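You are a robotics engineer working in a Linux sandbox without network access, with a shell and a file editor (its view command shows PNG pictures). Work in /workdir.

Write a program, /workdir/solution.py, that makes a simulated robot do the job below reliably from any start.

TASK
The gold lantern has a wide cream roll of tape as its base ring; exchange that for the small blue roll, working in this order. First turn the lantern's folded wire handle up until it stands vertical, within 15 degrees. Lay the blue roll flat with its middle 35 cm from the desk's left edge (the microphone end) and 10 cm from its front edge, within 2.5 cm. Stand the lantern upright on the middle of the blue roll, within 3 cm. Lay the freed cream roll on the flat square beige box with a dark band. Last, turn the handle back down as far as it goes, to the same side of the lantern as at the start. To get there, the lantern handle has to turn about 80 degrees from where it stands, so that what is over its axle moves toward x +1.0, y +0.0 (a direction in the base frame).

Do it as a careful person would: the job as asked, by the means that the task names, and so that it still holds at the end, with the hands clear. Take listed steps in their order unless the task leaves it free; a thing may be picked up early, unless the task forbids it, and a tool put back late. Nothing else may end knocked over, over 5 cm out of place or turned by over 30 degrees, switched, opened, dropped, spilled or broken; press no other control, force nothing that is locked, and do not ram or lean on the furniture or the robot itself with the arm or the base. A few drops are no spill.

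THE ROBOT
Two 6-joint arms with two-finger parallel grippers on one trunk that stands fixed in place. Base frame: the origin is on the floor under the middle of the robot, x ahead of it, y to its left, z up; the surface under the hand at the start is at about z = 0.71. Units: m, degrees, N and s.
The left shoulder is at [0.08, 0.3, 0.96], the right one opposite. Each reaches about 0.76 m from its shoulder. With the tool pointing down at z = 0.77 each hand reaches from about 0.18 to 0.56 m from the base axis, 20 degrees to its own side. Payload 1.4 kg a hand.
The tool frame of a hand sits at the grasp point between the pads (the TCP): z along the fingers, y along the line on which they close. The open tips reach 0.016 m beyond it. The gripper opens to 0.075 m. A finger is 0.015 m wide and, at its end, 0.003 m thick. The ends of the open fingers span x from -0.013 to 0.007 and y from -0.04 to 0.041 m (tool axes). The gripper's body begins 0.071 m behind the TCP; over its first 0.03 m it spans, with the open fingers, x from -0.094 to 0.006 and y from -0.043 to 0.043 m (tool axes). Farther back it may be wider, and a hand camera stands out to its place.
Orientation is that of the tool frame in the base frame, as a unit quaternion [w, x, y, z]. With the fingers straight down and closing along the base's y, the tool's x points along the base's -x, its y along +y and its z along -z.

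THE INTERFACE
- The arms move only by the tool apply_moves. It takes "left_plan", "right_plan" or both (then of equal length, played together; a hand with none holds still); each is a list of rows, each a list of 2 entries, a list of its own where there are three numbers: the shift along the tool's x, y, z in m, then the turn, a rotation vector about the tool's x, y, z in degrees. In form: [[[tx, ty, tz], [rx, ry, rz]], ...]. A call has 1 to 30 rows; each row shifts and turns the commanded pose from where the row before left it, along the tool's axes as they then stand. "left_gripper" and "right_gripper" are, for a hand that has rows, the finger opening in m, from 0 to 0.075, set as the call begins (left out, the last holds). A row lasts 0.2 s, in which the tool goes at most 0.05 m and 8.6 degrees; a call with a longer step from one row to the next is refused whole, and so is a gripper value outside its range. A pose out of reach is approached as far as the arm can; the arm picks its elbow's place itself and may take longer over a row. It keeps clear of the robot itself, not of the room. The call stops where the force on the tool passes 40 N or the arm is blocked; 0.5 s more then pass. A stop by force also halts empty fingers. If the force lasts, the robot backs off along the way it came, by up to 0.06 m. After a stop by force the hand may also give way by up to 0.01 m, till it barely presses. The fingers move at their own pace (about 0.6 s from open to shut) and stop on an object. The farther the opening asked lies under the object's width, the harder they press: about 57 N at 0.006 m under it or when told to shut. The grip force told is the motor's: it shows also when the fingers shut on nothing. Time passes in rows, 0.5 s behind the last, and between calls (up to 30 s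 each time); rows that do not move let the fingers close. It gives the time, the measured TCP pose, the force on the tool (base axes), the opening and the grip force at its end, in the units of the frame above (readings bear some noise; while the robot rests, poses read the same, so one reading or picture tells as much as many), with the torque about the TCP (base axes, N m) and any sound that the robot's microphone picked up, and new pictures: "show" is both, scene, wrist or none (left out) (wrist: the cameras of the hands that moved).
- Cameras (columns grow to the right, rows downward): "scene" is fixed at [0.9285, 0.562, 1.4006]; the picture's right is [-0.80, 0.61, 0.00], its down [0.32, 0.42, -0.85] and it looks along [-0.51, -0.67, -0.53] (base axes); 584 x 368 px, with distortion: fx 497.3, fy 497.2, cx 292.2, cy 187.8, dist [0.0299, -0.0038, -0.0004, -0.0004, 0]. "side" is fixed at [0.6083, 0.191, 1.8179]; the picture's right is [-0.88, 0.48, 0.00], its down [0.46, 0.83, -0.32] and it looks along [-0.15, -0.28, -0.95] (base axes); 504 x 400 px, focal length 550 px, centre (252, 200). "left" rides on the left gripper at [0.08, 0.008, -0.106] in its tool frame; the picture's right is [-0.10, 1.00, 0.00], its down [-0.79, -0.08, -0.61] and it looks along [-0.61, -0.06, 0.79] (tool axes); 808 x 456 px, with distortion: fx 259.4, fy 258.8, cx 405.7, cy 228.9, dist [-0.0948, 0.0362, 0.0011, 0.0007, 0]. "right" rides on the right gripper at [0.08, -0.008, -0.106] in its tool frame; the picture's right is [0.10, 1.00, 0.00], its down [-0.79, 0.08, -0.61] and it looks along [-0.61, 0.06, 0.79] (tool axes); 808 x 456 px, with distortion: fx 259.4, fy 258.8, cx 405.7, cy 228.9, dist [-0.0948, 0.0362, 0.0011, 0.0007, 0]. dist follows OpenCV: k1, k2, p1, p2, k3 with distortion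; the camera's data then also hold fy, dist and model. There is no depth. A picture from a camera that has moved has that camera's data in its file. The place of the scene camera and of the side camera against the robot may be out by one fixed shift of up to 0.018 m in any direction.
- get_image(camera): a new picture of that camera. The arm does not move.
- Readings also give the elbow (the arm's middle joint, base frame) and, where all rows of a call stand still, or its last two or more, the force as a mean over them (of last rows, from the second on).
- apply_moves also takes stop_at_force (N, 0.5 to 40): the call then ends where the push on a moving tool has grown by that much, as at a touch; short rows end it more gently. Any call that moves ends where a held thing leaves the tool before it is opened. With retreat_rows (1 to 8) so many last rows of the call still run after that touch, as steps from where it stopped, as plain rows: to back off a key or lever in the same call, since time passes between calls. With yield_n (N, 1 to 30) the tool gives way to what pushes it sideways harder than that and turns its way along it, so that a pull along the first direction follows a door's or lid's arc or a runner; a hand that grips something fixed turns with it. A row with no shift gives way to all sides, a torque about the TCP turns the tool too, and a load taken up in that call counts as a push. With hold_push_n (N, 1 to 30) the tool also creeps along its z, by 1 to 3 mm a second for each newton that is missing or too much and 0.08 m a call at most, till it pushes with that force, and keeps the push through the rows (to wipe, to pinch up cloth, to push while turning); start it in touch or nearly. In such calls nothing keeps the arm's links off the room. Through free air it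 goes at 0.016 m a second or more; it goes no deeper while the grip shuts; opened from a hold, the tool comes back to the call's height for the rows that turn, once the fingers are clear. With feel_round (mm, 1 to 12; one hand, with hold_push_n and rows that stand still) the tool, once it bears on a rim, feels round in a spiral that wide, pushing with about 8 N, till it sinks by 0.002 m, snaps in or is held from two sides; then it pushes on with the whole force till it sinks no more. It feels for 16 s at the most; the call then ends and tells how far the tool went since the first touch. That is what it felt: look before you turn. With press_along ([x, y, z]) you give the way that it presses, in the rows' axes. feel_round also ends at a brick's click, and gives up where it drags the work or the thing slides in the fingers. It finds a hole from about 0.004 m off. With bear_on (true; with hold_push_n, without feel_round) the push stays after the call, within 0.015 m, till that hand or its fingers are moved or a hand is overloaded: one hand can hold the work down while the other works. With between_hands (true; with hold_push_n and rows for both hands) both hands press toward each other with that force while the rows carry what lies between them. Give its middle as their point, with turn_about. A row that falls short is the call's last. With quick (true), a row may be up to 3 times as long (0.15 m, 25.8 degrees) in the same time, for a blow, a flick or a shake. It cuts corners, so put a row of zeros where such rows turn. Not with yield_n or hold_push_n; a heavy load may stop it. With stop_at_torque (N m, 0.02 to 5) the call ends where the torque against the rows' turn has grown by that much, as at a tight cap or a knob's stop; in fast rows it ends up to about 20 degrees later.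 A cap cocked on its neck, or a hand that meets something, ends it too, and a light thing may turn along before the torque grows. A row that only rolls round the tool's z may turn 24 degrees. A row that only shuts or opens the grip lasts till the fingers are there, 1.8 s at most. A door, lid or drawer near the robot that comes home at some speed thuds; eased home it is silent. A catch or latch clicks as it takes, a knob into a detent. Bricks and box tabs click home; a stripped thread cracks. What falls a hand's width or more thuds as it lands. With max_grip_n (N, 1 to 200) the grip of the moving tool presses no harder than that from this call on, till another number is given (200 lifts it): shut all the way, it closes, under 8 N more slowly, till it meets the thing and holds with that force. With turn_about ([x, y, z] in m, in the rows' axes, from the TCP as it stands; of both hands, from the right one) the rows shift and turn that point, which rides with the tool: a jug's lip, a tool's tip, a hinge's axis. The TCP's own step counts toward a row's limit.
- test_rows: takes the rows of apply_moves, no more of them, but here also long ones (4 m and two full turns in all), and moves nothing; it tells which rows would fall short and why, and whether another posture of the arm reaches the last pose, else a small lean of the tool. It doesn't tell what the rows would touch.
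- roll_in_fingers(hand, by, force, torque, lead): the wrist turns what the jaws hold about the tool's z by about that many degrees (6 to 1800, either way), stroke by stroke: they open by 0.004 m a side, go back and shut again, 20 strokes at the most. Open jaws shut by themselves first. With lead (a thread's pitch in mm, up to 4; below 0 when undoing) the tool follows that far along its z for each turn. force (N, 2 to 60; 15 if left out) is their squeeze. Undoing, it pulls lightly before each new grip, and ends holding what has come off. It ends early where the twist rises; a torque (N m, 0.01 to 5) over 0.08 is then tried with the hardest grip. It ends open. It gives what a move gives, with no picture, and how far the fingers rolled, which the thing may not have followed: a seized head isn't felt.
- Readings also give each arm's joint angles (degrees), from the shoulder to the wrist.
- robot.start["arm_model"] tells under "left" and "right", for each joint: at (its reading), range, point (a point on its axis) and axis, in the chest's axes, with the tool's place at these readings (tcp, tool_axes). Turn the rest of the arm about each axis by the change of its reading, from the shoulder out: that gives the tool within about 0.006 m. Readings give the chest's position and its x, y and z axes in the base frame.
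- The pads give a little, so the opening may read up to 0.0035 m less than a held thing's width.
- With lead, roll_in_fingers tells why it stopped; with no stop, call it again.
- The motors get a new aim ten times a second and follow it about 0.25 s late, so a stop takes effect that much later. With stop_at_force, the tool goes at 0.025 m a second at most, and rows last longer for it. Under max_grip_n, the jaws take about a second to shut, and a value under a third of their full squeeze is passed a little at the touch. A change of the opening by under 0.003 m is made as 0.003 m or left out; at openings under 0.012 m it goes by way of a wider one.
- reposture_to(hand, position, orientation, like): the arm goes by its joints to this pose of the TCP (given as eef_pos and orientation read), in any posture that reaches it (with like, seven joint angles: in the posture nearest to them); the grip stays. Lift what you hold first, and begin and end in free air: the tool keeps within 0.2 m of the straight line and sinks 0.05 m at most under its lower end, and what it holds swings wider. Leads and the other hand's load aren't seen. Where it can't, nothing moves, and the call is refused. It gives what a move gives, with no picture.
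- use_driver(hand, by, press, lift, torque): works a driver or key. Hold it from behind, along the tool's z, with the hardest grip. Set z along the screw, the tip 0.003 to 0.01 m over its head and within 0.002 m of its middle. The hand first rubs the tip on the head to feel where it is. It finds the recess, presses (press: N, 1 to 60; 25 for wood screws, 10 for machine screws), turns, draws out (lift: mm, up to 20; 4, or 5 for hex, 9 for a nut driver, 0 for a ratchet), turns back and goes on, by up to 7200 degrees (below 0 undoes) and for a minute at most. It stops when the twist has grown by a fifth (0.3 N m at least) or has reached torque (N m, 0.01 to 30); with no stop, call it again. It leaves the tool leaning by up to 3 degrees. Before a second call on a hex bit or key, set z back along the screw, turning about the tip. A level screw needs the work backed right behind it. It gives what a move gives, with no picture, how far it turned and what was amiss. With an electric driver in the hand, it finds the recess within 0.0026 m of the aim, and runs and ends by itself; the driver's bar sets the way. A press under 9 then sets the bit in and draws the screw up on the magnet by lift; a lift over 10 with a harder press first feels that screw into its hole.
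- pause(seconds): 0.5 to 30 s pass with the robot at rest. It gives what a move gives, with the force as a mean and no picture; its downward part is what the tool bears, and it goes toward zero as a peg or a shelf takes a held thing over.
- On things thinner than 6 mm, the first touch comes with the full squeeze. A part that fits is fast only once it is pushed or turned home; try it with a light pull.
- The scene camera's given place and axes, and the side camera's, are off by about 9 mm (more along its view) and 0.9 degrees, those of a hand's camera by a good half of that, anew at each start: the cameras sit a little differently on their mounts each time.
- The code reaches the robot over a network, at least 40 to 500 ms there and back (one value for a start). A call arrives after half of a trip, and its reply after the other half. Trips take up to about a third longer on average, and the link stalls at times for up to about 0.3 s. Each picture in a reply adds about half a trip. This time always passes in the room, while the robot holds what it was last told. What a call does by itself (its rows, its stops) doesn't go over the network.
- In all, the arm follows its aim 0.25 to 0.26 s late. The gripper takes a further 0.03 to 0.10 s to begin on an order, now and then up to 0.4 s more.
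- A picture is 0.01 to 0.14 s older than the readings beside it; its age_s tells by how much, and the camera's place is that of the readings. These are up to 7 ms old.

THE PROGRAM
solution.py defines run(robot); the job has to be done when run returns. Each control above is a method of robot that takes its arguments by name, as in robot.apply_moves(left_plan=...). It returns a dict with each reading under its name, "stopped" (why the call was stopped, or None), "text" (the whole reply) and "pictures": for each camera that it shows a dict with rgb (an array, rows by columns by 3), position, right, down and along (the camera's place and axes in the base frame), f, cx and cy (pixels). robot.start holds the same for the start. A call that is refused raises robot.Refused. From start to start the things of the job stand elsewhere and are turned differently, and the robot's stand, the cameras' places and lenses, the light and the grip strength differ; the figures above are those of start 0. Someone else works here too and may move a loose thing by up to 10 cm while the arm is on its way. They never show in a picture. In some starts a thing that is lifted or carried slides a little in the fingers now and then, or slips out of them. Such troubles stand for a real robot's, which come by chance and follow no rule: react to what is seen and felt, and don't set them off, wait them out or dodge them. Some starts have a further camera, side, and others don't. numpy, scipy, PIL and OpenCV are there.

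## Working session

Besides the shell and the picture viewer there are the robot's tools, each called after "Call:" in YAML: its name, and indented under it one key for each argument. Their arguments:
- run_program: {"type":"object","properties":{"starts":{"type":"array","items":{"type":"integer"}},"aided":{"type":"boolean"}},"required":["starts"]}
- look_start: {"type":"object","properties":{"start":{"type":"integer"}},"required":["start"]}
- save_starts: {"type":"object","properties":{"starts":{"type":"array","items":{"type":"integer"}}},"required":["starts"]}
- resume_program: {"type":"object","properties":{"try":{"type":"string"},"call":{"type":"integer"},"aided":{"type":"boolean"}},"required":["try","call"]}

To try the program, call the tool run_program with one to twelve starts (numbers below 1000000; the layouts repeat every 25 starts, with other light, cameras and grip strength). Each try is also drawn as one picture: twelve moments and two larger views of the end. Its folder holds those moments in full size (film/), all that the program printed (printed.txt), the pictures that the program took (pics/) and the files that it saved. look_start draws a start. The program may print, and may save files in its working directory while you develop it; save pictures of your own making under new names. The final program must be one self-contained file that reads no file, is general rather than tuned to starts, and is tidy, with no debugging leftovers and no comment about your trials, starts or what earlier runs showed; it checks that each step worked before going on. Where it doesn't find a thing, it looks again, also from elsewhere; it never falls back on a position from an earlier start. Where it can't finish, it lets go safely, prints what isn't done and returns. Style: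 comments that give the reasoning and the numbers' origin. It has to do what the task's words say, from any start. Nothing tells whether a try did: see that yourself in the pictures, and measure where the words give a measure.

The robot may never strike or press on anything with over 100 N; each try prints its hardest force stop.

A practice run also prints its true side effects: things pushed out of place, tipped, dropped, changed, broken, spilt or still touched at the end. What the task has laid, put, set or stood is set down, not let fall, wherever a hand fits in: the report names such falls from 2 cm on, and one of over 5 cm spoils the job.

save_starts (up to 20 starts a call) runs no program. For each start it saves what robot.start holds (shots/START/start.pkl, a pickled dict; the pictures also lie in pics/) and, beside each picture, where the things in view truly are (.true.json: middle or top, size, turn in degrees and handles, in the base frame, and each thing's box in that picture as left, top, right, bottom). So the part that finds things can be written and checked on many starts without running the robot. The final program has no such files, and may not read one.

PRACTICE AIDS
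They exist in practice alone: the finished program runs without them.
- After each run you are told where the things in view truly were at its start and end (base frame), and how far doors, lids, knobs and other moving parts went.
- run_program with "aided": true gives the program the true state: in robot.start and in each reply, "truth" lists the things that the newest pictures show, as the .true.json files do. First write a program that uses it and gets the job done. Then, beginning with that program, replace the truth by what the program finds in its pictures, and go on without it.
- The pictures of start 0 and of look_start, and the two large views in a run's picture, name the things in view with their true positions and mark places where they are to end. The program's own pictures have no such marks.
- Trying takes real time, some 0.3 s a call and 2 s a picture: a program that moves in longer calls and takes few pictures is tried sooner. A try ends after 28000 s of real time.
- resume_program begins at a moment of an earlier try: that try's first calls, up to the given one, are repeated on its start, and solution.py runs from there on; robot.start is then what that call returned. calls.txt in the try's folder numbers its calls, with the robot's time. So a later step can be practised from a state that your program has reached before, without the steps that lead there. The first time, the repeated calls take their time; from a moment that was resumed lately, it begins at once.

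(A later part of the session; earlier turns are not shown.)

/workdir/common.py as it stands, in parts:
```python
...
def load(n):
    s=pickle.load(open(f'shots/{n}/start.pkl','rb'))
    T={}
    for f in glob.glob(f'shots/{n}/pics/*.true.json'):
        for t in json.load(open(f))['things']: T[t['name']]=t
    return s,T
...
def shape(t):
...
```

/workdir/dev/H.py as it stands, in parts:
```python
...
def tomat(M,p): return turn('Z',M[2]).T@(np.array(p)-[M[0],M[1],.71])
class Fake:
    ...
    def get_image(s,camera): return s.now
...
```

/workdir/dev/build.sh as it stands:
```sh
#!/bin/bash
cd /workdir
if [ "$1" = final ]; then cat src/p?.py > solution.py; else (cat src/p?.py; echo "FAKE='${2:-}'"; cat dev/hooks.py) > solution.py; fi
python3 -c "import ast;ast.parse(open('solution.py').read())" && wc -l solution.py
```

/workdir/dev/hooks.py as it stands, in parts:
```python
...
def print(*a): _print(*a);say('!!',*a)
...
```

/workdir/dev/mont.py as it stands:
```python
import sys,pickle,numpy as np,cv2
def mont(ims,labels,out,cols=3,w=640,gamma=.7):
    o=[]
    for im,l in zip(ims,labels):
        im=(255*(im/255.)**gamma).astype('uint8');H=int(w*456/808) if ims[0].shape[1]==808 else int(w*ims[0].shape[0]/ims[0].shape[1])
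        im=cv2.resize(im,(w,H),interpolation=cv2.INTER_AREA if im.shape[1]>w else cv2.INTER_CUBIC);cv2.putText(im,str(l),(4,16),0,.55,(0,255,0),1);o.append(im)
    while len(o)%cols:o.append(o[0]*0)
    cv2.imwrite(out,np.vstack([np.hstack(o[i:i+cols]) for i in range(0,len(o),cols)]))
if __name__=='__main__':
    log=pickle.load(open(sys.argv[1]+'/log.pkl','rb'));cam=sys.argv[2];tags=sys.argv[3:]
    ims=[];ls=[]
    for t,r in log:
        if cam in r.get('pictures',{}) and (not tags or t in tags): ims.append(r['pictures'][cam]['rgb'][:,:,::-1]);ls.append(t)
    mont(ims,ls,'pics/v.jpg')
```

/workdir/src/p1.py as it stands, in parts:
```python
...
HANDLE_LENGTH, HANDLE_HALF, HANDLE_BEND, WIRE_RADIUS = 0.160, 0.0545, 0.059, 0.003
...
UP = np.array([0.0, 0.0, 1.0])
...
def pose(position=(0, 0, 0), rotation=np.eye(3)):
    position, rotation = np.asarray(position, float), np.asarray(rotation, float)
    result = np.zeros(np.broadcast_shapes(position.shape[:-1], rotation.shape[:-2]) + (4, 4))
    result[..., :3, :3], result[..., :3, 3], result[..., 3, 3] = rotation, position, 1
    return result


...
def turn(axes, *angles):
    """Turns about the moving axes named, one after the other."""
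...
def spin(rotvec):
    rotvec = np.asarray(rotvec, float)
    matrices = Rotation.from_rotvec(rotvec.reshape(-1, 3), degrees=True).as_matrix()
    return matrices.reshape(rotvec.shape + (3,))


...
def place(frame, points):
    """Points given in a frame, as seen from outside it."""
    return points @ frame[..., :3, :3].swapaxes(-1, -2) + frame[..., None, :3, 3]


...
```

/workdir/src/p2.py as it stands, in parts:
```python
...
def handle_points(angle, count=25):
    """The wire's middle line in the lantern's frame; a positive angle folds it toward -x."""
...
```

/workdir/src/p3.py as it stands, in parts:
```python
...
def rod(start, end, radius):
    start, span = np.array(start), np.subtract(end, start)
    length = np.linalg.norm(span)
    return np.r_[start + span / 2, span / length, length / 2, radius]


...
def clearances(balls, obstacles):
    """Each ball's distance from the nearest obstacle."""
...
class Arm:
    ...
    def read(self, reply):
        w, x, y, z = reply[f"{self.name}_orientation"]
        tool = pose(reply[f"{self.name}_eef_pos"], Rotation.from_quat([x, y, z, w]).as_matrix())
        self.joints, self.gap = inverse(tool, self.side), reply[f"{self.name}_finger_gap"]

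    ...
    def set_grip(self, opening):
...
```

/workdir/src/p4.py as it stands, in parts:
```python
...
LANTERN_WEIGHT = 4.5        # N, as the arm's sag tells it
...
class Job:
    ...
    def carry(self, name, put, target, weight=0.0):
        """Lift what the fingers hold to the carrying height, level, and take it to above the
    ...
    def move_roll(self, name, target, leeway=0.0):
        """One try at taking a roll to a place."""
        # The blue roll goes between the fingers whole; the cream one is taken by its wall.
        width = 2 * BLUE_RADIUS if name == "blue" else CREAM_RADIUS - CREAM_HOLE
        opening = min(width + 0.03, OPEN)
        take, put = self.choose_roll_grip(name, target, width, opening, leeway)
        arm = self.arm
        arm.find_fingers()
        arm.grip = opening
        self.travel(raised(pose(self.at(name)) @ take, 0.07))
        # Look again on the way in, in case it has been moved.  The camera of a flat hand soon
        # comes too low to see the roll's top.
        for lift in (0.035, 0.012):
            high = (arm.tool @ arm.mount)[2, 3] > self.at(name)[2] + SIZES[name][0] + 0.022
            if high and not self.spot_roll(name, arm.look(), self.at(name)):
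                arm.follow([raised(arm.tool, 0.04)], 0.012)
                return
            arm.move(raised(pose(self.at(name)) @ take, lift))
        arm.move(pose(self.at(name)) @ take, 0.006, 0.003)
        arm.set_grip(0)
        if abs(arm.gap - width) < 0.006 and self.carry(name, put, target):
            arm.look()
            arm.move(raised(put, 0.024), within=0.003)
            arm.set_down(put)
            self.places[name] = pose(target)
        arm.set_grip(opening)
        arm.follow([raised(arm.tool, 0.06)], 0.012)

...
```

```bash
cd /workdir && cut -c1-150 runs/023_start223/calls.txt | sed -n 30,145p; grep -n "move_roll\|move_lantern\|swing_handle\|route to\|^ *move \|down\|lantern \[" runs/024_start223/log.txt | cut -c1-190 | sed -n 18,70p
```

```text
30 57.2 s apply_moves
31 57.3 s get_image
32 60.0 s apply_moves
33 60.1 s get_image
34 62.2 s apply_moves
35 62.3 s get_image
36 63.9 s apply_moves
37 64.7 s apply_moves
38 64.8 s get_image
39 66.2 s apply_moves
40 67.0 s apply_moves
41 68.2 s apply_moves
42 69.8 s apply_moves
43 71.5 s apply_moves
44 79.9 s apply_moves
45 86.5 s apply_moves
46 87.3 s apply_moves
47 87.4 s get_image
48 88.5 s apply_moves
49 89.5 s apply_moves
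50 90.5 s apply_moves
51 91.5 s apply_moves
52 92.5 s apply_moves
53 93.5 s apply_moves
54 94.5 s apply_moves
55 95.5 s apply_moves
56 96.5 s apply_moves
57 98.1 s apply_moves
58 100.2 s apply_moves
59 102.9 s apply_moves
60 103.0 s get_image
61 105.8 s apply_moves
62 105.9 s get_image
63 110.6 s apply_moves
64 110.7 s get_image
65 112.1 s apply_moves
66 113.1 s apply_moves
67 114.0 s apply_moves
68 114.1 s get_image
69 115.5 s apply_moves
70 117.3 s apply_moves
71 119.3 s apply_moves
72 120.3 s apply_moves
73 125.8 s apply_moves
74 125.8 s get_image
75 129.1 s apply_moves
76 130.1 s apply_moves
77 130.2 s get_image
78 131.7 s apply_moves
79 132.9 s apply_moves
80 133.9 s apply_moves
81 134.9 s apply_moves
82 135.7 s apply_moves
83 136.7 s apply_moves
84 138.7 s apply_moves
85 140.9 s apply_moves
86 142.8 s apply_moves
87 147.1 s apply_moves
88 147.1 s get_image
89 149.7 s apply_moves
90 149.7 s get_image
91 152.0 s apply_moves
92 152.1 s get_image
93 156.3 s apply_moves
94 156.3 s get_image
95 158.1 s apply_moves
96 158.9 s apply_moves
97 159.7 s apply_moves
98 159.8 s get_image
99 161.3 s apply_moves
100 162.1 s apply_moves
101 163.3 s apply_moves
102 164.9 s apply_moves
103 166.9 s apply_moves
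104 167.7 s apply_moves
105 172.3 s apply_moves
106 172.4 s get_image
107 173.3 s apply_moves
108 174.3 s apply_moves
109 175.3 s apply_moves
110 176.3 s apply_moves
111 177.3 s apply_moves
112 178.3 s apply_moves
113 179.4 s apply_moves
114 180.5 s apply_moves
115 182.1 s apply_moves
116 184.3 s apply_moves
117 186.0 s apply_moves
118 186.1 s get_image
119 190.2 s apply_moves
120 190.2 s get_image
121 196.0 s apply_moves
122 196.1 s get_image
123 197.5 s apply_moves
124 198.3 s apply_moves
125 198.4 s get_image
126 200.0 s apply_moves
127 200.8 s apply_moves
128 201.6 s apply_moves
129 203.2 s apply_moves
130 205.0 s apply_moves
131 206.8 s apply_moves
132 208.5 s apply_moves
133 210.5 s apply_moves
134 212.3 s apply_moves
135 214.1 s apply_moves
136 215.1 s apply_moves
137 216.5 s apply_moves
138 218.5 s apply_moves
139 220.1 s apply_moves
140 225.1 s apply_moves
141 225.2 s get_image
142 228.7 s apply_moves
44:  move [61 -319 58] miss [6 1] 
45:  route to [95 74 58] room [65 12 24] dev [76] cpu 1.5
47:  move [95 74 40] miss [5 1] 
48:  down [60 40 37 33 31 26 21 17 17 17] goal [16] bl[100 80 1] cr[108 -128 3] bo[253 -229 3] la[109 -128 28] yaw0 h0.3
52:  route to [-13 74 138] room [29 29 36] dev [0] cpu 0.0
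56:  route to [20 -162 264] room [39 39 77] dev [0] cpu 0.0
58:  lantern [109 -129 29] err[0 -1 1] tilt 0.4 yaw -1.1 h -0.2 sup [0.44 0.62 0.22] 0.74/0.68 true t0 y0 h0.3
60:>move_lantern blue #60 t102.7
62:  route to [63 -133 238] room [74 33 33] dev [0] cpu 0.0
64:  lantern [110 -127 29] err[1 0 1] tilt 0.4 yaw -2.9 h -0.3 sup [0.51 0.23 0.26] 0.85/0.68 true t0 y0 h0.3
65:  move [92 -132 228] miss [1 5 3 2 2] 
67:  lantern [111 -128 28] err[2 0 0] tilt 0.3 yaw -2.0 h -0.5 sup [0.62 0.12 0.35] 0.85/0.68 true t0 y0 h0.3
68:  move [117 -133 220] miss [2] 
70:  move [115 -134 234] miss [6 3] 
71:  route to [107 78 233] room [70 36 36] dev [0] cpu 0.0
73:  lantern [112 94 49] err[4 -1 4] tilt 3.6 yaw 14.3 h 0.2 sup [0.63 0.28 0.2 ] 0.85/0.68 true t4 y14 h1.0
74:  move [102 74 226] miss [7 4 3] 
76:  lantern [98 86 37] err[5 2 4] tilt 1.5 yaw 20.1 h 0.1 sup [0.58 0.48 0.27] 0.85/0.68 true t1 y20 h1.0
77:  move [101 74 223] miss [6 5 4] 
78:  down [237 235 240 225 229 229 218 219 220 217] goal [211] bl[100 80 0] cr[108 -128 3] bo[253 -229 3] la[97 78 21]t1 yaw20 h1.0
82:  route to [-25 21 237] room [38 38 115] dev [0] cpu 0.0
84:  lantern [100 79 18] err[6 1 -1] tilt 0.6 yaw 20.0 h -0.7 sup [0.46 0.63 0.19] 0.58/0.69 true t0 y19 h0.8
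86:  route to [39 -127 165] room [115 103 118] dev [0] cpu 0.0
90:  route to [180 -230 165] room [116 48 48] dev [0] cpu 0.0
93:>move_roll cream 0.02 #89 t149.2
95:  route to [104 -80 91] room [51 48 48] dev [0] cpu 0.0
98:  move [104 -80 56] miss [3 8 4 3 1] 
101:  move [104 -80 33] miss [2 3 4] 
102:  move [104 -80 21] miss [1] 
104:  move [104 -79 61] miss [8 2] 
105:  route to [249 -181 60] room [49 31 31] dev [0] cpu 0.0
107:  move [249 -181 59] miss [4 2] 
108:  down [55 62 58 58 54 50 44 39 37 37] goal [35] bl[100 80 0] cr[255 -228 18]t1 bo[253 -229 3] la[95 77 19] yaw19 h0.8
112:  route to [181 -231 179] room [37 37 42] dev [0] cpu 0.0
117:  route to [-25 21 236] room [44 44 117] dev [0] cpu 0.0
119:  lantern [101 79 16] err[6 2 -3] tilt 0.2 yaw 18.1 h -0.3 sup [0.41 0.62 0.23] 0.58/0.73 true t0 y19 h0.8
120:>swing_handle 80.0 #117 t186.9
122:  route to [120 22 239] room [116 27 27] dev [15] cpu 1.2
124:  lantern [98 79 17] err[3 2 -2] tilt 0.2 yaw 19.4 h 0.1 sup [0.68 0.3  0.23] 0.58/0.73 true t0 y19 h0.8
125:  move [110 42 219] miss [2 6 2 3 1] 
127:  lantern [98 79 17] err[3 2 -2] tilt 0.3 yaw 17.0 h 1.4 sup [0.68 0.07 0.35] 0.58/0.73 true t0 y19 h0.8
128:  move [100 57 201] miss [2] 
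135:  route to [15 -19 235] room [24 24 108] dev [0] cpu 0.0
137:  lantern [98 79 16] err[3 2 -3] tilt 0.5 yaw 17.9 h 82.4 sup [0.42 0.61 0.25] 0.55/0.56 true t0 y20 h80.0
140:    route to [-6 -225 323] room [110 56 56] dev [0] cpu 0.0
```

```bash
cd /workdir && cat > solution.py <<'E'
def run(robot):
    T={}
    for r in (robot.start,robot.get_image(camera="scene")):
        for t in r.get("truth") or []: T[t["name"]]=t
    for n,t in T.items():
        if "micro" in n or "lantern" in n or "insul" in n: print(n,t.get("centre"),t.get("now"),t.get("tilt"),t.get("yaw"))
E
```

```text
(no output)
```

Call:
resume_program:
  try: "023_start223"
  call: 60
  aided: true

```text
start 223: the program ran to its end; ended at 103 s after 1 calls; force stops 0; side effects: none; picture: runs/025_start223/film.png
truly, at the start (base frame, m): lantern handle middle [0.358, -0.12, 0.787], turned to 80.0 degrees (shut -80.0, open 80.0); insulating tape middle [0.407, -0.316, 0.722], turned -161.0 degrees; desk left side top [0.47, 0.12, 0.71], turned -90.0 degrees; table lantern middle [0.45, -0.12, 0.805], turned -90.0 degrees; masking tape middle [0.45, -0.12, 0.725], turned -90.0 degrees; sealed box of bass strings middle [0.595, -0.221, 0.72], turned -157.0 degrees; microphone mute button middle [0.471, 0.241, 0.893], slid to -0.0 (shut 0.0, open 0.002); microphone middle [0.464, 0.224, 0.86], turned to -0.0 degrees (shut -10.0, open 45.0); microphone arm middle [0.485, 0.346, 0.813], turned to 0.0 degrees (shut -50.0, open 15.0); microphone forearm middle [0.556, 0.34, 0.884], turned to -0.0 degrees (shut -40.0, open 60.0); lantern dial middle [0.45, -0.12, 0.876], turned to 120.0 degrees (shut 0.0, open 180.0); felt desk mat middle [0.513, -0.342, 0.711], turned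 -90.0 degrees; headset middle [0.55, 0.485, 0.801], turned -90.0 degrees; palm pad middle [0.429, -0.59, 0.72]; small monitor middle [0.728, -0.318, 0.846], turned to -0.0 degrees (shut 0.0, open 20.0); thumb ball middle [0.547, -0.569, 0.74], turned to -0.0 degrees (shut 0.0, open 360.0)
truly, at the end (base frame, m): lantern handle middle [0.451, -0.12, 0.864], turned to -1.0 degrees (shut -80.0, open 80.0); insulating tape middle [0.444, 0.088, 0.719], turned -111.0 degrees; desk left side top [0.47, 0.12, 0.71], turned -90.0 degrees; table lantern middle [0.45, -0.12, 0.805], turned -90.0 degrees; masking tape middle [0.45, -0.12, 0.725], turned -90.0 degrees; sealed box of bass strings middle [0.595, -0.221, 0.72], turned -157.0 degrees; microphone middle [0.464, 0.224, 0.86], turned to -0.0 degrees (shut -10.0, open 45.0); microphone mute button middle [0.471, 0.241, 0.893], slid to -0.0 (shut 0.0, open 0.002); lantern dial middle [0.45, -0.12, 0.876], turned to 120.0 degrees (shut 0.0, open 180.0); microphone arm middle [0.485, 0.346, 0.813], turned to 0.0 degrees (shut -50.0, open 15.0); microphone forearm middle [0.556, 0.34, 0.884], turned to -0.0 degrees (shut -40.0, open 60.0); steel tumbler middle [0.661, 0.106, 0.796], turned -90.0 degrees; headset middle [0.55, 0.485, 0.801], turned -90.0 degrees; brown phone middle [0.707, -0.059, 0.828], turned 1.0 degrees
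truly, parts that move: lantern handle turns from -80 (shut) to 80 (open) degrees: 80 at the start, -1 to 80 on the way, -1 at the end; microphone mute button slides from 0 (shut) to 2 (open) mm: -0 at the start, -0 to -0 on the way, -0 at the end; microphone turns from -10 (shut) to 45 (open) degrees: -0 at the start, -0 to -0 on the way, -0 at the end; microphone arm turns from -50 (shut) to 15 (open) degrees: 0 at the start, 0 to 0 on the way, 0 at the end; microphone forearm turns from -40 (shut) to 60 (open) degrees: -0 at the start, -0 to -0 on the way, -0 at the end; lantern dial turns from 0 (shut) to 180 (open) degrees: 120 at the start, 120 to 120 on the way, 120 at the end; small monitor turns from 0 (shut) to 20 (open) degrees: -0 at the start, -0 to -0 on the way, -0 at the end; thumb ball turns from 0 (shut) to 360 (open) degrees: -0 at the start, -0 to -0 on the way, -0 at the end
lantern handle [0.451, -0.12, 0.864] -1.0 None None
insulating tape [0.444, 0.088, 0.719] None 0 -111.0
table lantern [0.45, -0.12, 0.805] None 0 -90.0
microphone [0.464, 0.224, 0.86] -0.0 None None
microphone mute button [0.471, 0.241, 0.893] -0.0 None None
lantern dial [0.45, -0.12, 0.876] 120.0 None None
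microphone arm [0.485, 0.346, 0.813] 0.0 None None
microphone forearm [0.556, 0.34, 0.884] -0.0 None None
```

Call:
resume_program:
  try: "023_start223"
  call: 74
  aided: true

```text
start 223: the program ran to its end; ended at 126 s after 1 calls; force stops 0; side effects: lantern bail is still touched; picture: runs/026_start223/film.png
truly, at the start (base frame, m): lantern handle middle [0.358, -0.12, 0.787], turned to 80.0 degrees (shut -80.0, open 80.0); insulating tape middle [0.407, -0.316, 0.722], turned -161.0 degrees; desk left side top [0.47, 0.12, 0.71], turned -90.0 degrees; table lantern middle [0.45, -0.12, 0.805], turned -90.0 degrees; masking tape middle [0.45, -0.12, 0.725], turned -90.0 degrees; sealed box of bass strings middle [0.595, -0.221, 0.72], turned -157.0 degrees; microphone mute button middle [0.471, 0.241, 0.893], slid to -0.0 (shut 0.0, open 0.002); microphone middle [0.464, 0.224, 0.86], turned to -0.0 degrees (shut -10.0, open 45.0); microphone arm middle [0.485, 0.346, 0.813], turned to 0.0 degrees (shut -50.0, open 15.0); microphone forearm middle [0.556, 0.34, 0.884], turned to -0.0 degrees (shut -40.0, open 60.0); lantern dial middle [0.45, -0.12, 0.876], turned to 120.0 degrees (shut 0.0, open 180.0); felt desk mat middle [0.513, -0.342, 0.711], turned -90.0 degrees; headset middle [0.55, 0.485, 0.801], turned -90.0 degrees; palm pad middle [0.429, -0.59, 0.72]; small monitor middle [0.728, -0.318, 0.846], turned to -0.0 degrees (shut 0.0, open 20.0); thumb ball middle [0.547, -0.569, 0.74], turned to -0.0 degrees (shut 0.0, open 360.0)
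truly, at the end (base frame, m): lantern handle middle [0.452, 0.092, 0.879], turned to -1.8 degrees (shut -80.0, open 80.0); insulating tape middle [0.444, 0.088, 0.719], turned -111.0 degrees; desk left side top [0.47, 0.12, 0.71], turned -90.0 degrees; table lantern middle [0.449, 0.094, 0.82], turned -76.0 degrees; masking tape middle [0.45, -0.12, 0.725], turned -90.0 degrees; sealed box of bass strings middle [0.595, -0.221, 0.72], turned -157.0 degrees; lantern dial middle [0.45, 0.091, 0.891], turned to 120.0 degrees (shut 0.0, open 180.0); microphone middle [0.464, 0.224, 0.86], turned to -0.0 degrees (shut -10.0, open 45.0); microphone mute button middle [0.471, 0.241, 0.893], slid to -0.0 (shut 0.0, open 0.002); steel tumbler middle [0.661, 0.106, 0.796], turned -90.0 degrees; microphone forearm middle [0.556, 0.34, 0.884], turned to -0.0 degrees (shut -40.0, open 60.0); microphone arm middle [0.485, 0.346, 0.813], turned to 0.0 degrees (shut -50.0, open 15.0); brown phone middle [0.707, -0.059, 0.828], turned 1.0 degrees; headset middle [0.55, 0.485, 0.801], turned -90.0 degrees
truly, parts that move: lantern handle turns from -80 (shut) to 80 (open) degrees: 80 at the start, -1.8 to 80 on the way, -1.8 at the end; microphone mute button slides from 0 (shut) to 2 (open) mm: -0 at the start, -0 to -0 on the way, -0 at the end; microphone turns from -10 (shut) to 45 (open) degrees: -0 at the start, -0 to -0 on the way, -0 at the end; microphone arm turns from -50 (shut) to 15 (open) degrees: 0 at the start, 0 to 0 on the way, 0 at the end; microphone forearm turns from -40 (shut) to 60 (open) degrees: -0 at the start, -0 to -0 on the way, -0 at the end; lantern dial turns from 0 (shut) to 180 (open) degrees: 120 at the start, 120 to 120 on the way, 120 at the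 end; small monitor turns from 0 (shut) to 20 (open) degrees: -0 at the start, -0 to -0 on the way, -0 at the end; thumb ball turns from 0 (shut) to 360 (open) degrees: -0 at the start, -0 to -0 on the way, -0 at the end
lantern handle [0.452, 0.092, 0.879] -1.8 None None
insulating tape [0.444, 0.088, 0.719] None 0 -111.0
table lantern [0.449, 0.094, 0.82] None 3 -76.0
lantern dial [0.45, 0.091, 0.891] 120.0 None None
microphone [0.464, 0.224, 0.86] -0.0 None None
microphone mute button [0.471, 0.241, 0.893] -0.0 None None
microphone forearm [0.556, 0.34, 0.884] -0.0 None None
microphone arm [0.485, 0.346, 0.813] 0.0 None None
```

Call:
resume_program:
  try: "023_start223"
  call: 88
  aided: true

```text
start 223: the program ran to its end; ended at 147 s after 1 calls; force stops 0; side effects: none; picture: runs/027_start223/film.png
truly, at the start (base frame, m): lantern handle middle [0.358, -0.12, 0.787], turned to 80.0 degrees (shut -80.0, open 80.0); insulating tape middle [0.407, -0.316, 0.722], turned -161.0 degrees; desk left side top [0.47, 0.12, 0.71], turned -90.0 degrees; table lantern middle [0.45, -0.12, 0.805], turned -90.0 degrees; masking tape middle [0.45, -0.12, 0.725], turned -90.0 degrees; sealed box of bass strings middle [0.595, -0.221, 0.72], turned -157.0 degrees; microphone mute button middle [0.471, 0.241, 0.893], slid to -0.0 (shut 0.0, open 0.002); microphone middle [0.464, 0.224, 0.86], turned to -0.0 degrees (shut -10.0, open 45.0); microphone arm middle [0.485, 0.346, 0.813], turned to 0.0 degrees (shut -50.0, open 15.0); microphone forearm middle [0.556, 0.34, 0.884], turned to -0.0 degrees (shut -40.0, open 60.0); lantern dial middle [0.45, -0.12, 0.876], turned to 120.0 degrees (shut 0.0, open 180.0); felt desk mat middle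 [0.513, -0.342, 0.711], turned -90.0 degrees; headset middle [0.55, 0.485, 0.801], turned -90.0 degrees; palm pad middle [0.429, -0.59, 0.72]; small monitor middle [0.728, -0.318, 0.846], turned to -0.0 degrees (shut 0.0, open 20.0); thumb ball middle [0.547, -0.569, 0.74], turned to -0.0 degrees (shut 0.0, open 360.0)
truly, at the end (base frame, m): lantern handle middle [0.444, 0.086, 0.855], turned to -4.7 degrees (shut -80.0, open 80.0); insulating tape middle [0.444, 0.088, 0.719], turned -111.0 degrees; desk left side top [0.47, 0.12, 0.71], turned -90.0 degrees; table lantern middle [0.437, 0.083, 0.796], turned -69.0 degrees; masking tape middle [0.45, -0.12, 0.725], turned -90.0 degrees; sealed box of bass strings middle [0.595, -0.221, 0.72], turned -157.0 degrees; lantern dial middle [0.437, 0.083, 0.867], turned to 120.0 degrees (shut 0.0, open 180.0); microphone middle [0.464, 0.224, 0.86], turned to -0.0 degrees (shut -10.0, open 45.0); microphone mute button middle [0.471, 0.241, 0.893], slid to -0.0 (shut 0.0, open 0.002); microphone arm middle [0.485, 0.346, 0.813], turned to 0.0 degrees (shut -50.0, open 15.0); microphone forearm middle [0.556, 0.34, 0.884], turned to -0.0 degrees (shut -40.0, open 60.0); steel tumbler middle [0.661, 0.106, 0.796], turned -90.0 degrees; headset middle [0.55, 0.485, 0.801], turned -90.0 degrees; brown phone middle [0.707, -0.059, 0.828], turned 1.0 degrees
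truly, parts that move: lantern handle turns from -80 (shut) to 80 (open) degrees: 80 at the start, -4.7 to 80 on the way, -4.7 at the end; microphone mute button slides from 0 (shut) to 2 (open) mm: -0 at the start, -0 to -0 on the way, -0 at the end; microphone turns from -10 (shut) to 45 (open) degrees: -0 at the start, -0 to -0 on the way, -0 at the end; microphone arm turns from -50 (shut) to 15 (open) degrees: 0 at the start, 0 to 0 on the way, 0 at the end; microphone forearm turns from -40 (shut) to 60 (open) degrees: -0 at the start, -0 to -0 on the way, -0 at the end; lantern dial turns from 0 (shut) to 180 (open) degrees: 120 at the start, 120 to 120 on the way, 120 at the end; small monitor turns from 0 (shut) to 20 (open) degrees: -0 at the start, -0 to -0 on the way, -0 at the end; thumb ball turns from 0 (shut) to 360 (open) degrees: -0 at the start, -0 to -0 on the way, -0 at the end
lantern handle [0.444, 0.086, 0.855] -4.7 None None
insulating tape [0.444, 0.088, 0.719] None 0 -111.0
table lantern [0.437, 0.083, 0.796] None 0 -69.0
lantern dial [0.437, 0.083, 0.867] 120.0 None None
microphone [0.464, 0.224, 0.86] -0.0 None None
microphone mute button [0.471, 0.241, 0.893] -0.0 None None
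microphone arm [0.485, 0.346, 0.813] 0.0 None None
microphone forearm [0.556, 0.34, 0.884] -0.0 None None
```

Call:
resume_program:
  try: "023_start223"
  call: 128
  aided: true

```text
start 223: the program ran to its end; ended at 201 s after 1 calls; force stops 0; side effects: none; picture: runs/028_start223/film.png
truly, at the start (base frame, m): lantern handle middle [0.358, -0.12, 0.787], turned to 80.0 degrees (shut -80.0, open 80.0); insulating tape middle [0.407, -0.316, 0.722], turned -161.0 degrees; desk left side top [0.47, 0.12, 0.71], turned -90.0 degrees; table lantern middle [0.45, -0.12, 0.805], turned -90.0 degrees; masking tape middle [0.45, -0.12, 0.725], turned -90.0 degrees; sealed box of bass strings middle [0.595, -0.221, 0.72], turned -157.0 degrees; microphone mute button middle [0.471, 0.241, 0.893], slid to -0.0 (shut 0.0, open 0.002); microphone middle [0.464, 0.224, 0.86], turned to -0.0 degrees (shut -10.0, open 45.0); microphone arm middle [0.485, 0.346, 0.813], turned to 0.0 degrees (shut -50.0, open 15.0); microphone forearm middle [0.556, 0.34, 0.884], turned to -0.0 degrees (shut -40.0, open 60.0); lantern dial middle [0.45, -0.12, 0.876], turned to 120.0 degrees (shut 0.0, open 180.0); felt desk mat middle [0.513, -0.342, 0.711], turned -90.0 degrees; headset middle [0.55, 0.485, 0.801], turned -90.0 degrees; palm pad middle [0.429, -0.59, 0.72]; small monitor middle [0.728, -0.318, 0.846], turned to -0.0 degrees (shut 0.0, open 20.0); thumb ball middle [0.547, -0.569, 0.74], turned to -0.0 degrees (shut 0.0, open 360.0)
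truly, at the end (base frame, m): lantern handle middle [0.444, 0.086, 0.855], turned to -4.7 degrees (shut -80.0, open 80.0); desk left side top [0.47, 0.12, 0.71], turned -90.0 degrees; table lantern middle [0.437, 0.083, 0.796], turned -69.0 degrees; masking tape middle [0.599, -0.218, 0.739], turned -89.0 degrees; sealed box of bass strings middle [0.595, -0.221, 0.72], turned -157.0 degrees; lantern dial middle [0.437, 0.083, 0.867], turned to 120.0 degrees (shut 0.0, open 180.0); microphone middle [0.464, 0.224, 0.86], turned to -0.0 degrees (shut -10.0, open 45.0); microphone mute button middle [0.471, 0.241, 0.893], slid to -0.0 (shut 0.0, open 0.002); steel tumbler middle [0.661, 0.106, 0.796], turned -90.0 degrees; microphone forearm middle [0.556, 0.34, 0.884], turned to -0.0 degrees (shut -40.0, open 60.0); microphone arm middle [0.485, 0.346, 0.813], turned to 0.0 degrees (shut -50.0, open 15.0); brown phone middle [0.707, -0.059, 0.828], turned 1.0 degrees; headset middle [0.55, 0.485, 0.801], turned -90.0 degrees
truly, parts that move: lantern handle turns from -80 (shut) to 80 (open) degrees: 80 at the start, -4.7 to 80 on the way, -4.7 at the end; microphone mute button slides from 0 (shut) to 2 (open) mm: -0 at the start, -0 to -0 on the way, -0 at the end; microphone turns from -10 (shut) to 45 (open) degrees: -0 at the start, -0 to -0 on the way, -0 at the end; microphone arm turns from -50 (shut) to 15 (open) degrees: 0 at the start, 0 to 0 on the way, 0 at the end; microphone forearm turns from -40 (shut) to 60 (open) degrees: -0 at the start, -0 to -0 on the way, -0 at the end; lantern dial turns from 0 (shut) to 180 (open) degrees: 120 at the start, 120 to 120 on the way, 120 at the end; small monitor turns from 0 (shut) to 20 (open) degrees: -0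 at the start, -0 to -0 on the way, -0 at the end; thumb ball turns from 0 (shut) to 360 (open) degrees: -0 at the start, -0 to -0 on the way, -0 at the end
lantern handle [0.444, 0.086, 0.855] -4.7 None None
table lantern [0.437, 0.083, 0.796] None 0 -69.0
lantern dial [0.437, 0.083, 0.867] 120.0 None None
microphone [0.464, 0.224, 0.86] -0.0 None None
microphone mute button [0.471, 0.241, 0.893] -0.0 None None
microphone forearm [0.556, 0.34, 0.884] -0.0 None None
microphone arm [0.485, 0.346, 0.813] 0.0 None None
```

Call:
resume_program:
  try: "023_start223"
  call: 141
  aided: true

```text
start 223: the program ran to its end; ended at 225 s after 1 calls; force stops 0; side effects: none; picture: runs/029_start223/film.png
truly, at the start (base frame, m): lantern handle middle [0.358, -0.12, 0.787], turned to 80.0 degrees (shut -80.0, open 80.0); insulating tape middle [0.407, -0.316, 0.722], turned -161.0 degrees; desk left side top [0.47, 0.12, 0.71], turned -90.0 degrees; table lantern middle [0.45, -0.12, 0.805], turned -90.0 degrees; masking tape middle [0.45, -0.12, 0.725], turned -90.0 degrees; sealed box of bass strings middle [0.595, -0.221, 0.72], turned -157.0 degrees; microphone mute button middle [0.471, 0.241, 0.893], slid to -0.0 (shut 0.0, open 0.002); microphone middle [0.464, 0.224, 0.86], turned to -0.0 degrees (shut -10.0, open 45.0); microphone arm middle [0.485, 0.346, 0.813], turned to 0.0 degrees (shut -50.0, open 15.0); microphone forearm middle [0.556, 0.34, 0.884], turned to -0.0 degrees (shut -40.0, open 60.0); lantern dial middle [0.45, -0.12, 0.876], turned to 120.0 degrees (shut 0.0, open 180.0); felt desk mat middle [0.513, -0.342, 0.711], turned -90.0 degrees; headset middle [0.55, 0.485, 0.801], turned -90.0 degrees; palm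 pad middle [0.429, -0.59, 0.72]; small monitor middle [0.728, -0.318, 0.846], turned to -0.0 degrees (shut 0.0, open 20.0); thumb ball middle [0.547, -0.569, 0.74], turned to -0.0 degrees (shut 0.0, open 360.0)
truly, at the end (base frame, m): lantern handle middle [0.351, 0.05, 0.778], turned to 80.0 degrees (shut -80.0, open 80.0); desk left side top [0.47, 0.12, 0.71], turned -90.0 degrees; table lantern middle [0.436, 0.083, 0.796], turned -69.0 degrees; masking tape middle [0.599, -0.218, 0.739], turned -89.0 degrees; sealed box of bass strings middle [0.595, -0.221, 0.72], turned -157.0 degrees; lantern dial middle [0.436, 0.083, 0.867], turned to 120.0 degrees (shut 0.0, open 180.0); microphone middle [0.464, 0.224, 0.86], turned to -0.0 degrees (shut -10.0, open 45.0); microphone mute button middle [0.471, 0.241, 0.893], slid to -0.0 (shut 0.0, open 0.002); microphone arm middle [0.485, 0.346, 0.813], turned to 0.0 degrees (shut -50.0, open 15.0); microphone forearm middle [0.556, 0.34, 0.884], turned to -0.0 degrees (shut -40.0, open 60.0); steel tumbler middle [0.661, 0.106, 0.796], turned -90.0 degrees; brown phone middle [0.707, -0.059, 0.828], turned 1.0 degrees; headset middle [0.55, 0.485, 0.801], turned -90.0 degrees; felt desk mat middle [0.513, -0.342, 0.711], turned -90.0 degrees
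truly, parts that move: lantern handle turns from -80 (shut) to 80 (open) degrees: 80 at the start, -4.7 to 80 on the way, 80 at the end; microphone mute button slides from 0 (shut) to 2 (open) mm: -0 at the start, -0 to -0 on the way, -0 at the end; microphone turns from -10 (shut) to 45 (open) degrees: -0 at the start, -0 to -0 on the way, -0 at the end; microphone arm turns from -50 (shut) to 15 (open) degrees: 0 at the start, 0 to 0 on the way, 0 at the end; microphone forearm turns from -40 (shut) to 60 (open) degrees: -0 at the start, -0 to -0 on the way, -0 at the end; lantern dial turns from 0 (shut) to 180 (open) degrees: 120 at the start, 120 to 120 on the way, 120 at the end; small monitor turns from 0 (shut) to 20 (open) degrees: -0 at the start, -0 to -0 on the way, -0 at the end; thumb ball turns from 0 (shut) to 360 (open) degrees: -0 at the start, -0 to -0 on the way, -0 at the end
lantern handle [0.351, 0.05, 0.778] 80.0 None None
table lantern [0.436, 0.083, 0.796] None 0 -69.0
lantern dial [0.436, 0.083, 0.867] 120.0 None None
microphone [0.464, 0.224, 0.86] -0.0 None None
microphone mute button [0.471, 0.241, 0.893] -0.0 None None
microphone arm [0.485, 0.346, 0.813] 0.0 None None
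microphone forearm [0.556, 0.34, 0.884] -0.0 None None
```

```bash
cd /workdir && ls runs/023_start223/pics | head -80; python3 - <<'E'
import sys;sys.path.insert(0,'dev')
import cv2,numpy as np,glob
fs=sorted(glob.glob('runs/023_start223/film/*.png'))
ims=[cv2.imread(f) for f in fs];print(ims[0].shape)
h,w=ims[0].shape[:2]
c=[cv2.resize(i[int(h*.55):,int(w*.42):int(w*.78)],None,fx=2,fy=2,interpolation=cv2.INTER_CUBIC) for i in ims[5:11]+ims[11:]]
c=c[1:]
cv2.imwrite('dev/crop223.png',np.vstack([np.hstack(c[:3]),np.hstack(c[3:6])]))
E
```

```text
000_left.json
000_left.png
000_right.json
000_right.png
000_scene.json
000_scene.png
000_side.json
000_side.png
004_right.json
004_right.png
007_left.json
007_left.png
009_left.json
009_left.png
013_right.json
013_right.png
015_right.json
015_right.png
019_right.json
019_right.png
038_right.json
038_right.png
041_right.json
041_right.png
043_right.json
043_right.png
046_right.json
046_right.png
059_right.json
059_right.png
074_right.json
074_right.png
077_right.json
077_right.png
079_right.json
079_right.png
084_right.json
084_right.png
092_right.json
092_right.png
095_right.json
095_right.png
108_right.json
108_right.png
111_right.json
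111_right.png
113_right.json
113_right.png
115_right.json
115_right.png
120_right.json
120_right.png
129_right.json
129_right.png
143_right.json
143_right.png
145_right.json
145_right.png
148_right.json
148_right.png
151_right.json
151_right.png
169_right.json
169_right.png
(400, 640, 3)
```

View /workdir/dev/crop223.png

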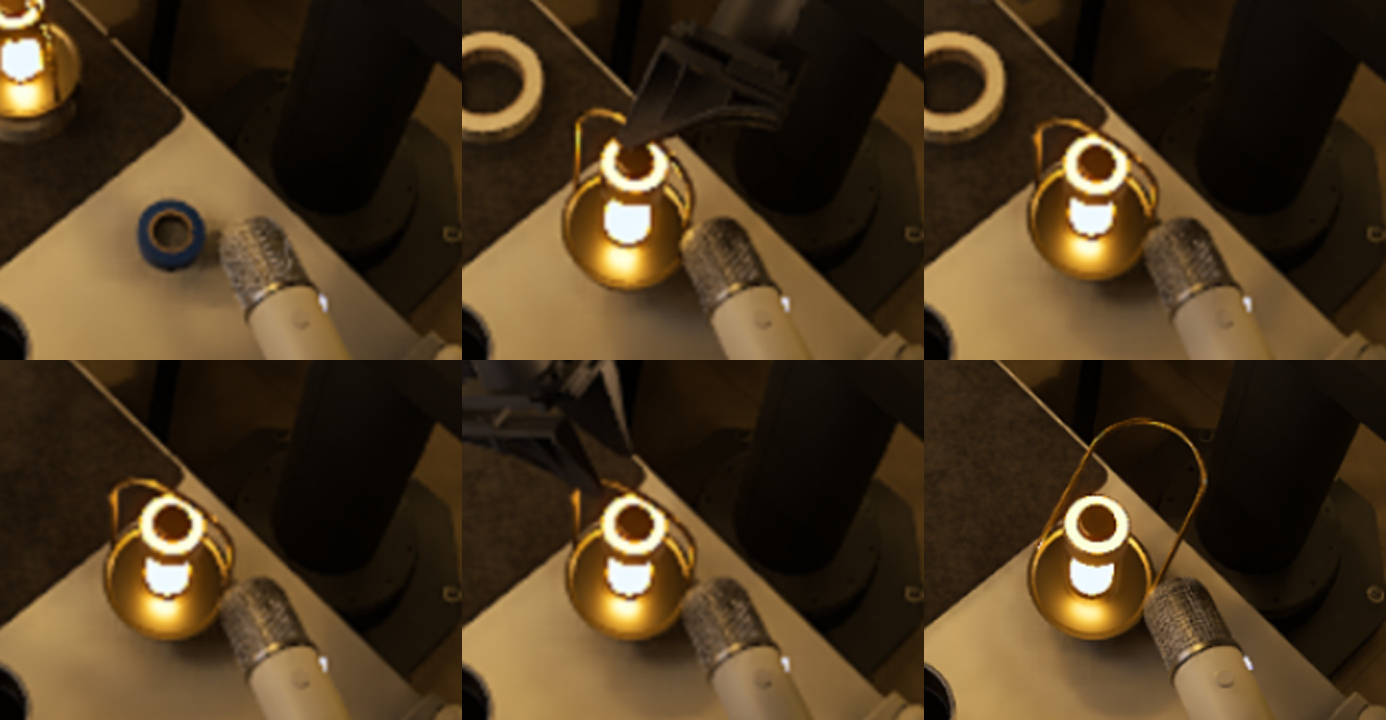

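```bash
cd /workdir && python3 - <<'E'
import cv2,numpy as np,glob
for run in ('023_start223','023_start228'):
    fs=sorted(glob.glob(f'runs/{run}/pics/*_right.png'))
    print([f[-13:-10] for f in fs])
    ims=[]
    for f in fs[-14:-1]:
        i=cv2.imread(f);i=(255*(i/255.)**.7).astype('uint8');i=cv2.resize(i,None,fx=.62,fy=.62,interpolation=cv2.INTER_AREA);cv2.putText(i,f[-13:-10],(5,20),0,.7,(0,255,0),2);ims.append(i)
    ims=ims[-12:]
    cv2.imwrite(f'dev/m_{run}.png',np.vstack([np.hstack(ims[k:k+3]) for k in range(0,12,3)]))
E
```

```text
['000', '004', '013', '015', '019', '038', '041', '043', '046', '059', '074', '077', '079', '084', '092', '095', '108', '111', '113', '115', '120', '129', '143', '145', '148', '151', '169']
['000', '004', '013', '016', '020', '039', '041', '044', '047', '051', '053', '057', '071', '086', '088', '091', '094', '101', '105', '118', '120', '122', '125', '129', '138', '152', '154', '157', '159', '177']
```

```bash
cd /workdir && cat > dev/arrive.py <<'E'
from H import *
import sys
mic=rod([.085,-.277+.425,.128],[.185,-.095+.425,.183],.033)
for d in sorted(glob.glob('runs/*/log.pkl')):
    run=d.split('/')[1]
    if int(run[:3])<int(sys.argv[1]): continue
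    try: L=pickle.load(open(d,'rb'))
    except Exception as e: continue
    if not isinstance(L,dict) or L['M'] is None: continue
    out=[]
    for p in L['pics']:
        if p['stack'][-3:-2]==['move_lantern'] and p['gap']<.01:
            T=p['T'];M=L['M'];t=T['table lantern'];c=tomat(M,t['centre']);dial=tomat(M,T['lantern dial']['centre']);b=tomat(M,T['insulating tape']['centre'])
            z=(dial-c)/np.linalg.norm(dial-c);F=pose(c-.067*z,spin(np.degrees(np.cross(UP,z)))@turn('Z',t['yaw']+90-M[2]))
            w=place(F,handle_points(T['lantern handle']['now']))
            cl=clearances(np.c_[w,np.full(len(w),.003)],[mic]).min()
            out.append(f"{np.round((F[:3,3]-b)*1e3).astype(int)} yaw{t['yaw']+90-M[2]:.0f} t{t['tilt']} cl{cl*1e3:.0f}")
    print(run,' | '.join(out[:2]))
E
cd dev && python3 arrive.py 12
```

```text
013_start4 
013_start6 
013_start7 
013_start8 
014_start11 
014_start12 
014_start14 
014_start16 
014_start18 
014_start19 
014_start20 
014_start9 
015_start0 
015_start10 
015_start14 
015_start22 
015_start23 
015_start24 
016_start28 
016_start30 
016_start32 
016_start33 
016_start36 
016_start38 
016_start40 
016_start42 
017_start25 
017_start26 
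017_start27 
017_start58 
018_start26 
018_start29 
018_start31 
018_start58 
019_start34 
019_start35 
022_start211 
024_start223 
024_start228 
```

```bash
cd /workdir/dev && python3 - <<'E'
import pickle
L=pickle.load(open('../runs/024_start223/log.pkl','rb'))
for p in L['pics']: print(p['stack'],p['gap'])
E
```

```text
['_run_module_as_main', '_run_code', 'survey', 'find_mat'] 0.0749
['_run_code', 'survey', 'find_left_edge', 'look'] 0.0749
['_run_code', 'survey', 'find_left_edge', 'look'] 0.0749
['turn_handle', 'find', 'look_at', 'look'] 0.0749
['turn_handle', 'swing_handle', 'reach_wire', 'look'] 0.0451
['turn_handle', 'swing_handle', 'reach_wire', 'look'] 0.0451
['turn_handle', 'find', 'look_at', 'look'] 0.0749
['lay_blue', 'find', 'look_at', 'look'] 0.0749
['_run_code', 'lay_blue', 'move_roll', 'look'] 0.0749
['_run_code', 'lay_blue', 'move_roll', 'look'] 0.0749
['_run_code', 'lay_blue', 'move_roll', 'look'] 0.0598
['lay_blue', 'find', 'look_at', 'look'] 0.0749
['turn_handle', 'find', 'look_at', 'look'] 0.0749
['stand_lantern', 'move_lantern', 'reach_wire', 'look'] 0.0448
['stand_lantern', 'move_lantern', 'reach_wire', 'look'] 0.0448
['_run_code', 'stand_lantern', 'move_lantern', 'look'] 0.0061
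['_run_code', 'stand_lantern', 'move_lantern', 'look'] 0.0061
['turn_handle', 'find', 'look_at', 'look'] 0.0749
['lay_cream', 'find', 'look_at', 'look'] 0.0749
['lay_cream', 'find', 'look_at', 'look'] 0.0749
['_run_code', 'lay_cream', 'move_roll', 'look'] 0.048
['_run_code', 'lay_cream', 'move_roll', 'look'] 0.048
['_run_code', 'lay_cream', 'move_roll', 'look'] 0.0189
['lay_cream', 'find', 'look_at', 'look'] 0.0749
['turn_handle', 'find', 'look_at', 'look'] 0.0749
['turn_handle', 'swing_handle', 'reach_wire', 'look'] 0.0448
['turn_handle', 'swing_handle', 'reach_wire', 'look'] 0.0448
['turn_handle', 'find', 'look_at', 'look'] 0.0749
```

```bash
cd /workdir/dev && sed -i "s/p\['stack'\]\[-3:-2\]==/p['stack'][-2:-1]==/" arrive.py && python3 arrive.py 12
```

```text
013_start4 [ 11 -12  36] yaw30 t4 cl20 | [ 2  2 23] yaw30 t1 cl15
013_start6 [-2 17 34] yaw15 t4 cl-1 | [-4 -3 22] yaw15 t0 cl10
013_start7 [ 7 13 37] yaw16 t3 cl-1 | [ 2 -4 27] yaw15 t1 cl9
013_start8 [ 18 -10  46] yaw30 t3 cl25 | [-1 -1 21] yaw30 t2 cl23
014_start11 [ 3 15 37] yaw14 t2 cl-6 | [ 0  0 23] yaw14 t1 cl1
014_start12 [ 4 18 34] yaw16 t4 cl-2 | [-3  2 18] yaw21 t1 cl11
014_start14 [ 0 17 32] yaw11 t4 cl-4 | [-5 -3 20] yaw20 t1 cl11
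014_start16 [ 4 17 34] yaw17 t3 cl-4 | [-1 -1 24] yaw20 t1 cl6
014_start18 [16 17 35] yaw13 t4 cl-6 | [-4  1 22] yaw19 t1 cl10
014_start19 [20 17 35] yaw13 t5 cl-5 | [-3  1 21] yaw20 t1 cl13
014_start20 [ 9 -8 33] yaw25 t3 cl12 | [ 2  0 21] yaw19 t0 cl7
014_start9 [10 -9 38] yaw24 t2 cl9 | [ 3  0 23] yaw20 t0 cl2
015_start0 [ 11 -12  39] yaw27 t2 cl19 | [ 0 -1 21] yaw19 t1 cl10
015_start10 [ 0 10 39] yaw18 t3 cl10 | [-6 -3 25] yaw20 t1 cl19
015_start14 [ 5  9 30] yaw21 t1 cl2 | [ 1 -2 19] yaw19 t1 cl9
015_start22 [15 -8 35] yaw30 t4 cl19 | [ 2  0 19] yaw20 t0 cl11
015_start23 [-2 12 36] yaw15 t3 cl-2 | [-4 -4 19] yaw20 t1 cl11
015_start24 [ 6 13 28] yaw16 t1 cl-5 | [ 0  1 21] yaw20 t1 cl6
016_start28 [ 5 17 36] yaw19 t3 cl-2 | [-2 -1 20] yaw19 t1 cl10
016_start30 [ 4 14 30] yaw19 t2 cl-2 | [-2 -2 17] yaw23 t1 cl12
016_start32 [33 12 39] yaw14 t7 cl-5 | [ 4 -3 25] yaw15 t1 cl4
016_start33 
016_start36 [ 5 18 33] yaw16 t4 cl-3 | [-3  2 22] yaw20 t1 cl10
016_start38 [-1 -2 35] yaw28 t1 cl27 | [-1 -1 23] yaw19 t1 cl19
016_start40 [ 7 17 31] yaw10 t4 cl-7 | [-3  1 16] yaw21 t2 cl8
016_start42 [ 4 13 39] yaw15 t3 cl-3 | [-4 -1 24] yaw21 t1 cl11
017_start25 [12  0 35] yaw41 t3 cl22 | [  3 -10  18] yaw33 t2 cl25
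017_start26 
017_start27 [10 13 36] yaw14 t3 cl-3 | [ 1  0 23] yaw20 t1 cl8
017_start58 
018_start26 [ 6  4 40] yaw29 t0 cl15 | [-2 -2 25] yaw19 t1 cl15
018_start29 [ 4  7 35] yaw17 t2 cl5 | [-5 -2 27] yaw19 t0 cl16
018_start31 [-9  7 32] yaw16 t2 cl1 | [-8 -5 25] yaw19 t1 cl6
018_start58 [ 13 -16  33] yaw33 t9 cl15 | [-3 -4 15] yaw25 t6 cl8
019_start34 [ 53 -83  38] yaw36 t0 cl20 | [ 47 -85  22] yaw20 t0 cl12
019_start35 [ 56 -88  39] yaw27 t2 cl12 | [ 46 -85  19] yaw19 t0 cl7
022_start211 [15 14 34] yaw5 t4 cl-7 | [-10   1  21] yaw15 t1 cl8
024_start223 [ 9 17 36] yaw14 t4 cl-6 | [-7  2 24] yaw20 t1 cl7
024_start228 [-2  8 36] yaw16 t2 cl3 | [-7 -4 24] yaw20 t1 cl12
```

```bash
cd /workdir && python3 - <<'E'
p='src/p4.py';s=open(p).read()
old='''        arm.set_grip(0)
        if (abs(arm.gap - 2 * WIRE_RADIUS) < 0.003
                and self.carry("lantern", grip(end, self.handle), target, LANTERN_WEIGHT)):
            # The grip twists it a little and it may slide, so see how it hangs.
'''
new='''        arm.set_grip(0)
        # The grip tips it by up to 5 degrees, which puts its foot 2 cm aside, and it may slide.
        # So stop that far short of the microphone, and see how it hangs before going on.
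        short = grip(pose([0, -0.02, 0]) @ end, self.handle)
        if (abs(arm.gap - 2 * WIRE_RADIUS) < 0.003
                and self.carry("lantern", short, target, LANTERN_WEIGHT)):
'''
assert old in s
open(p,'w').write(s.replace(old,new))
E
dev/build.sh 0
```

```text
1450 solution.py
```

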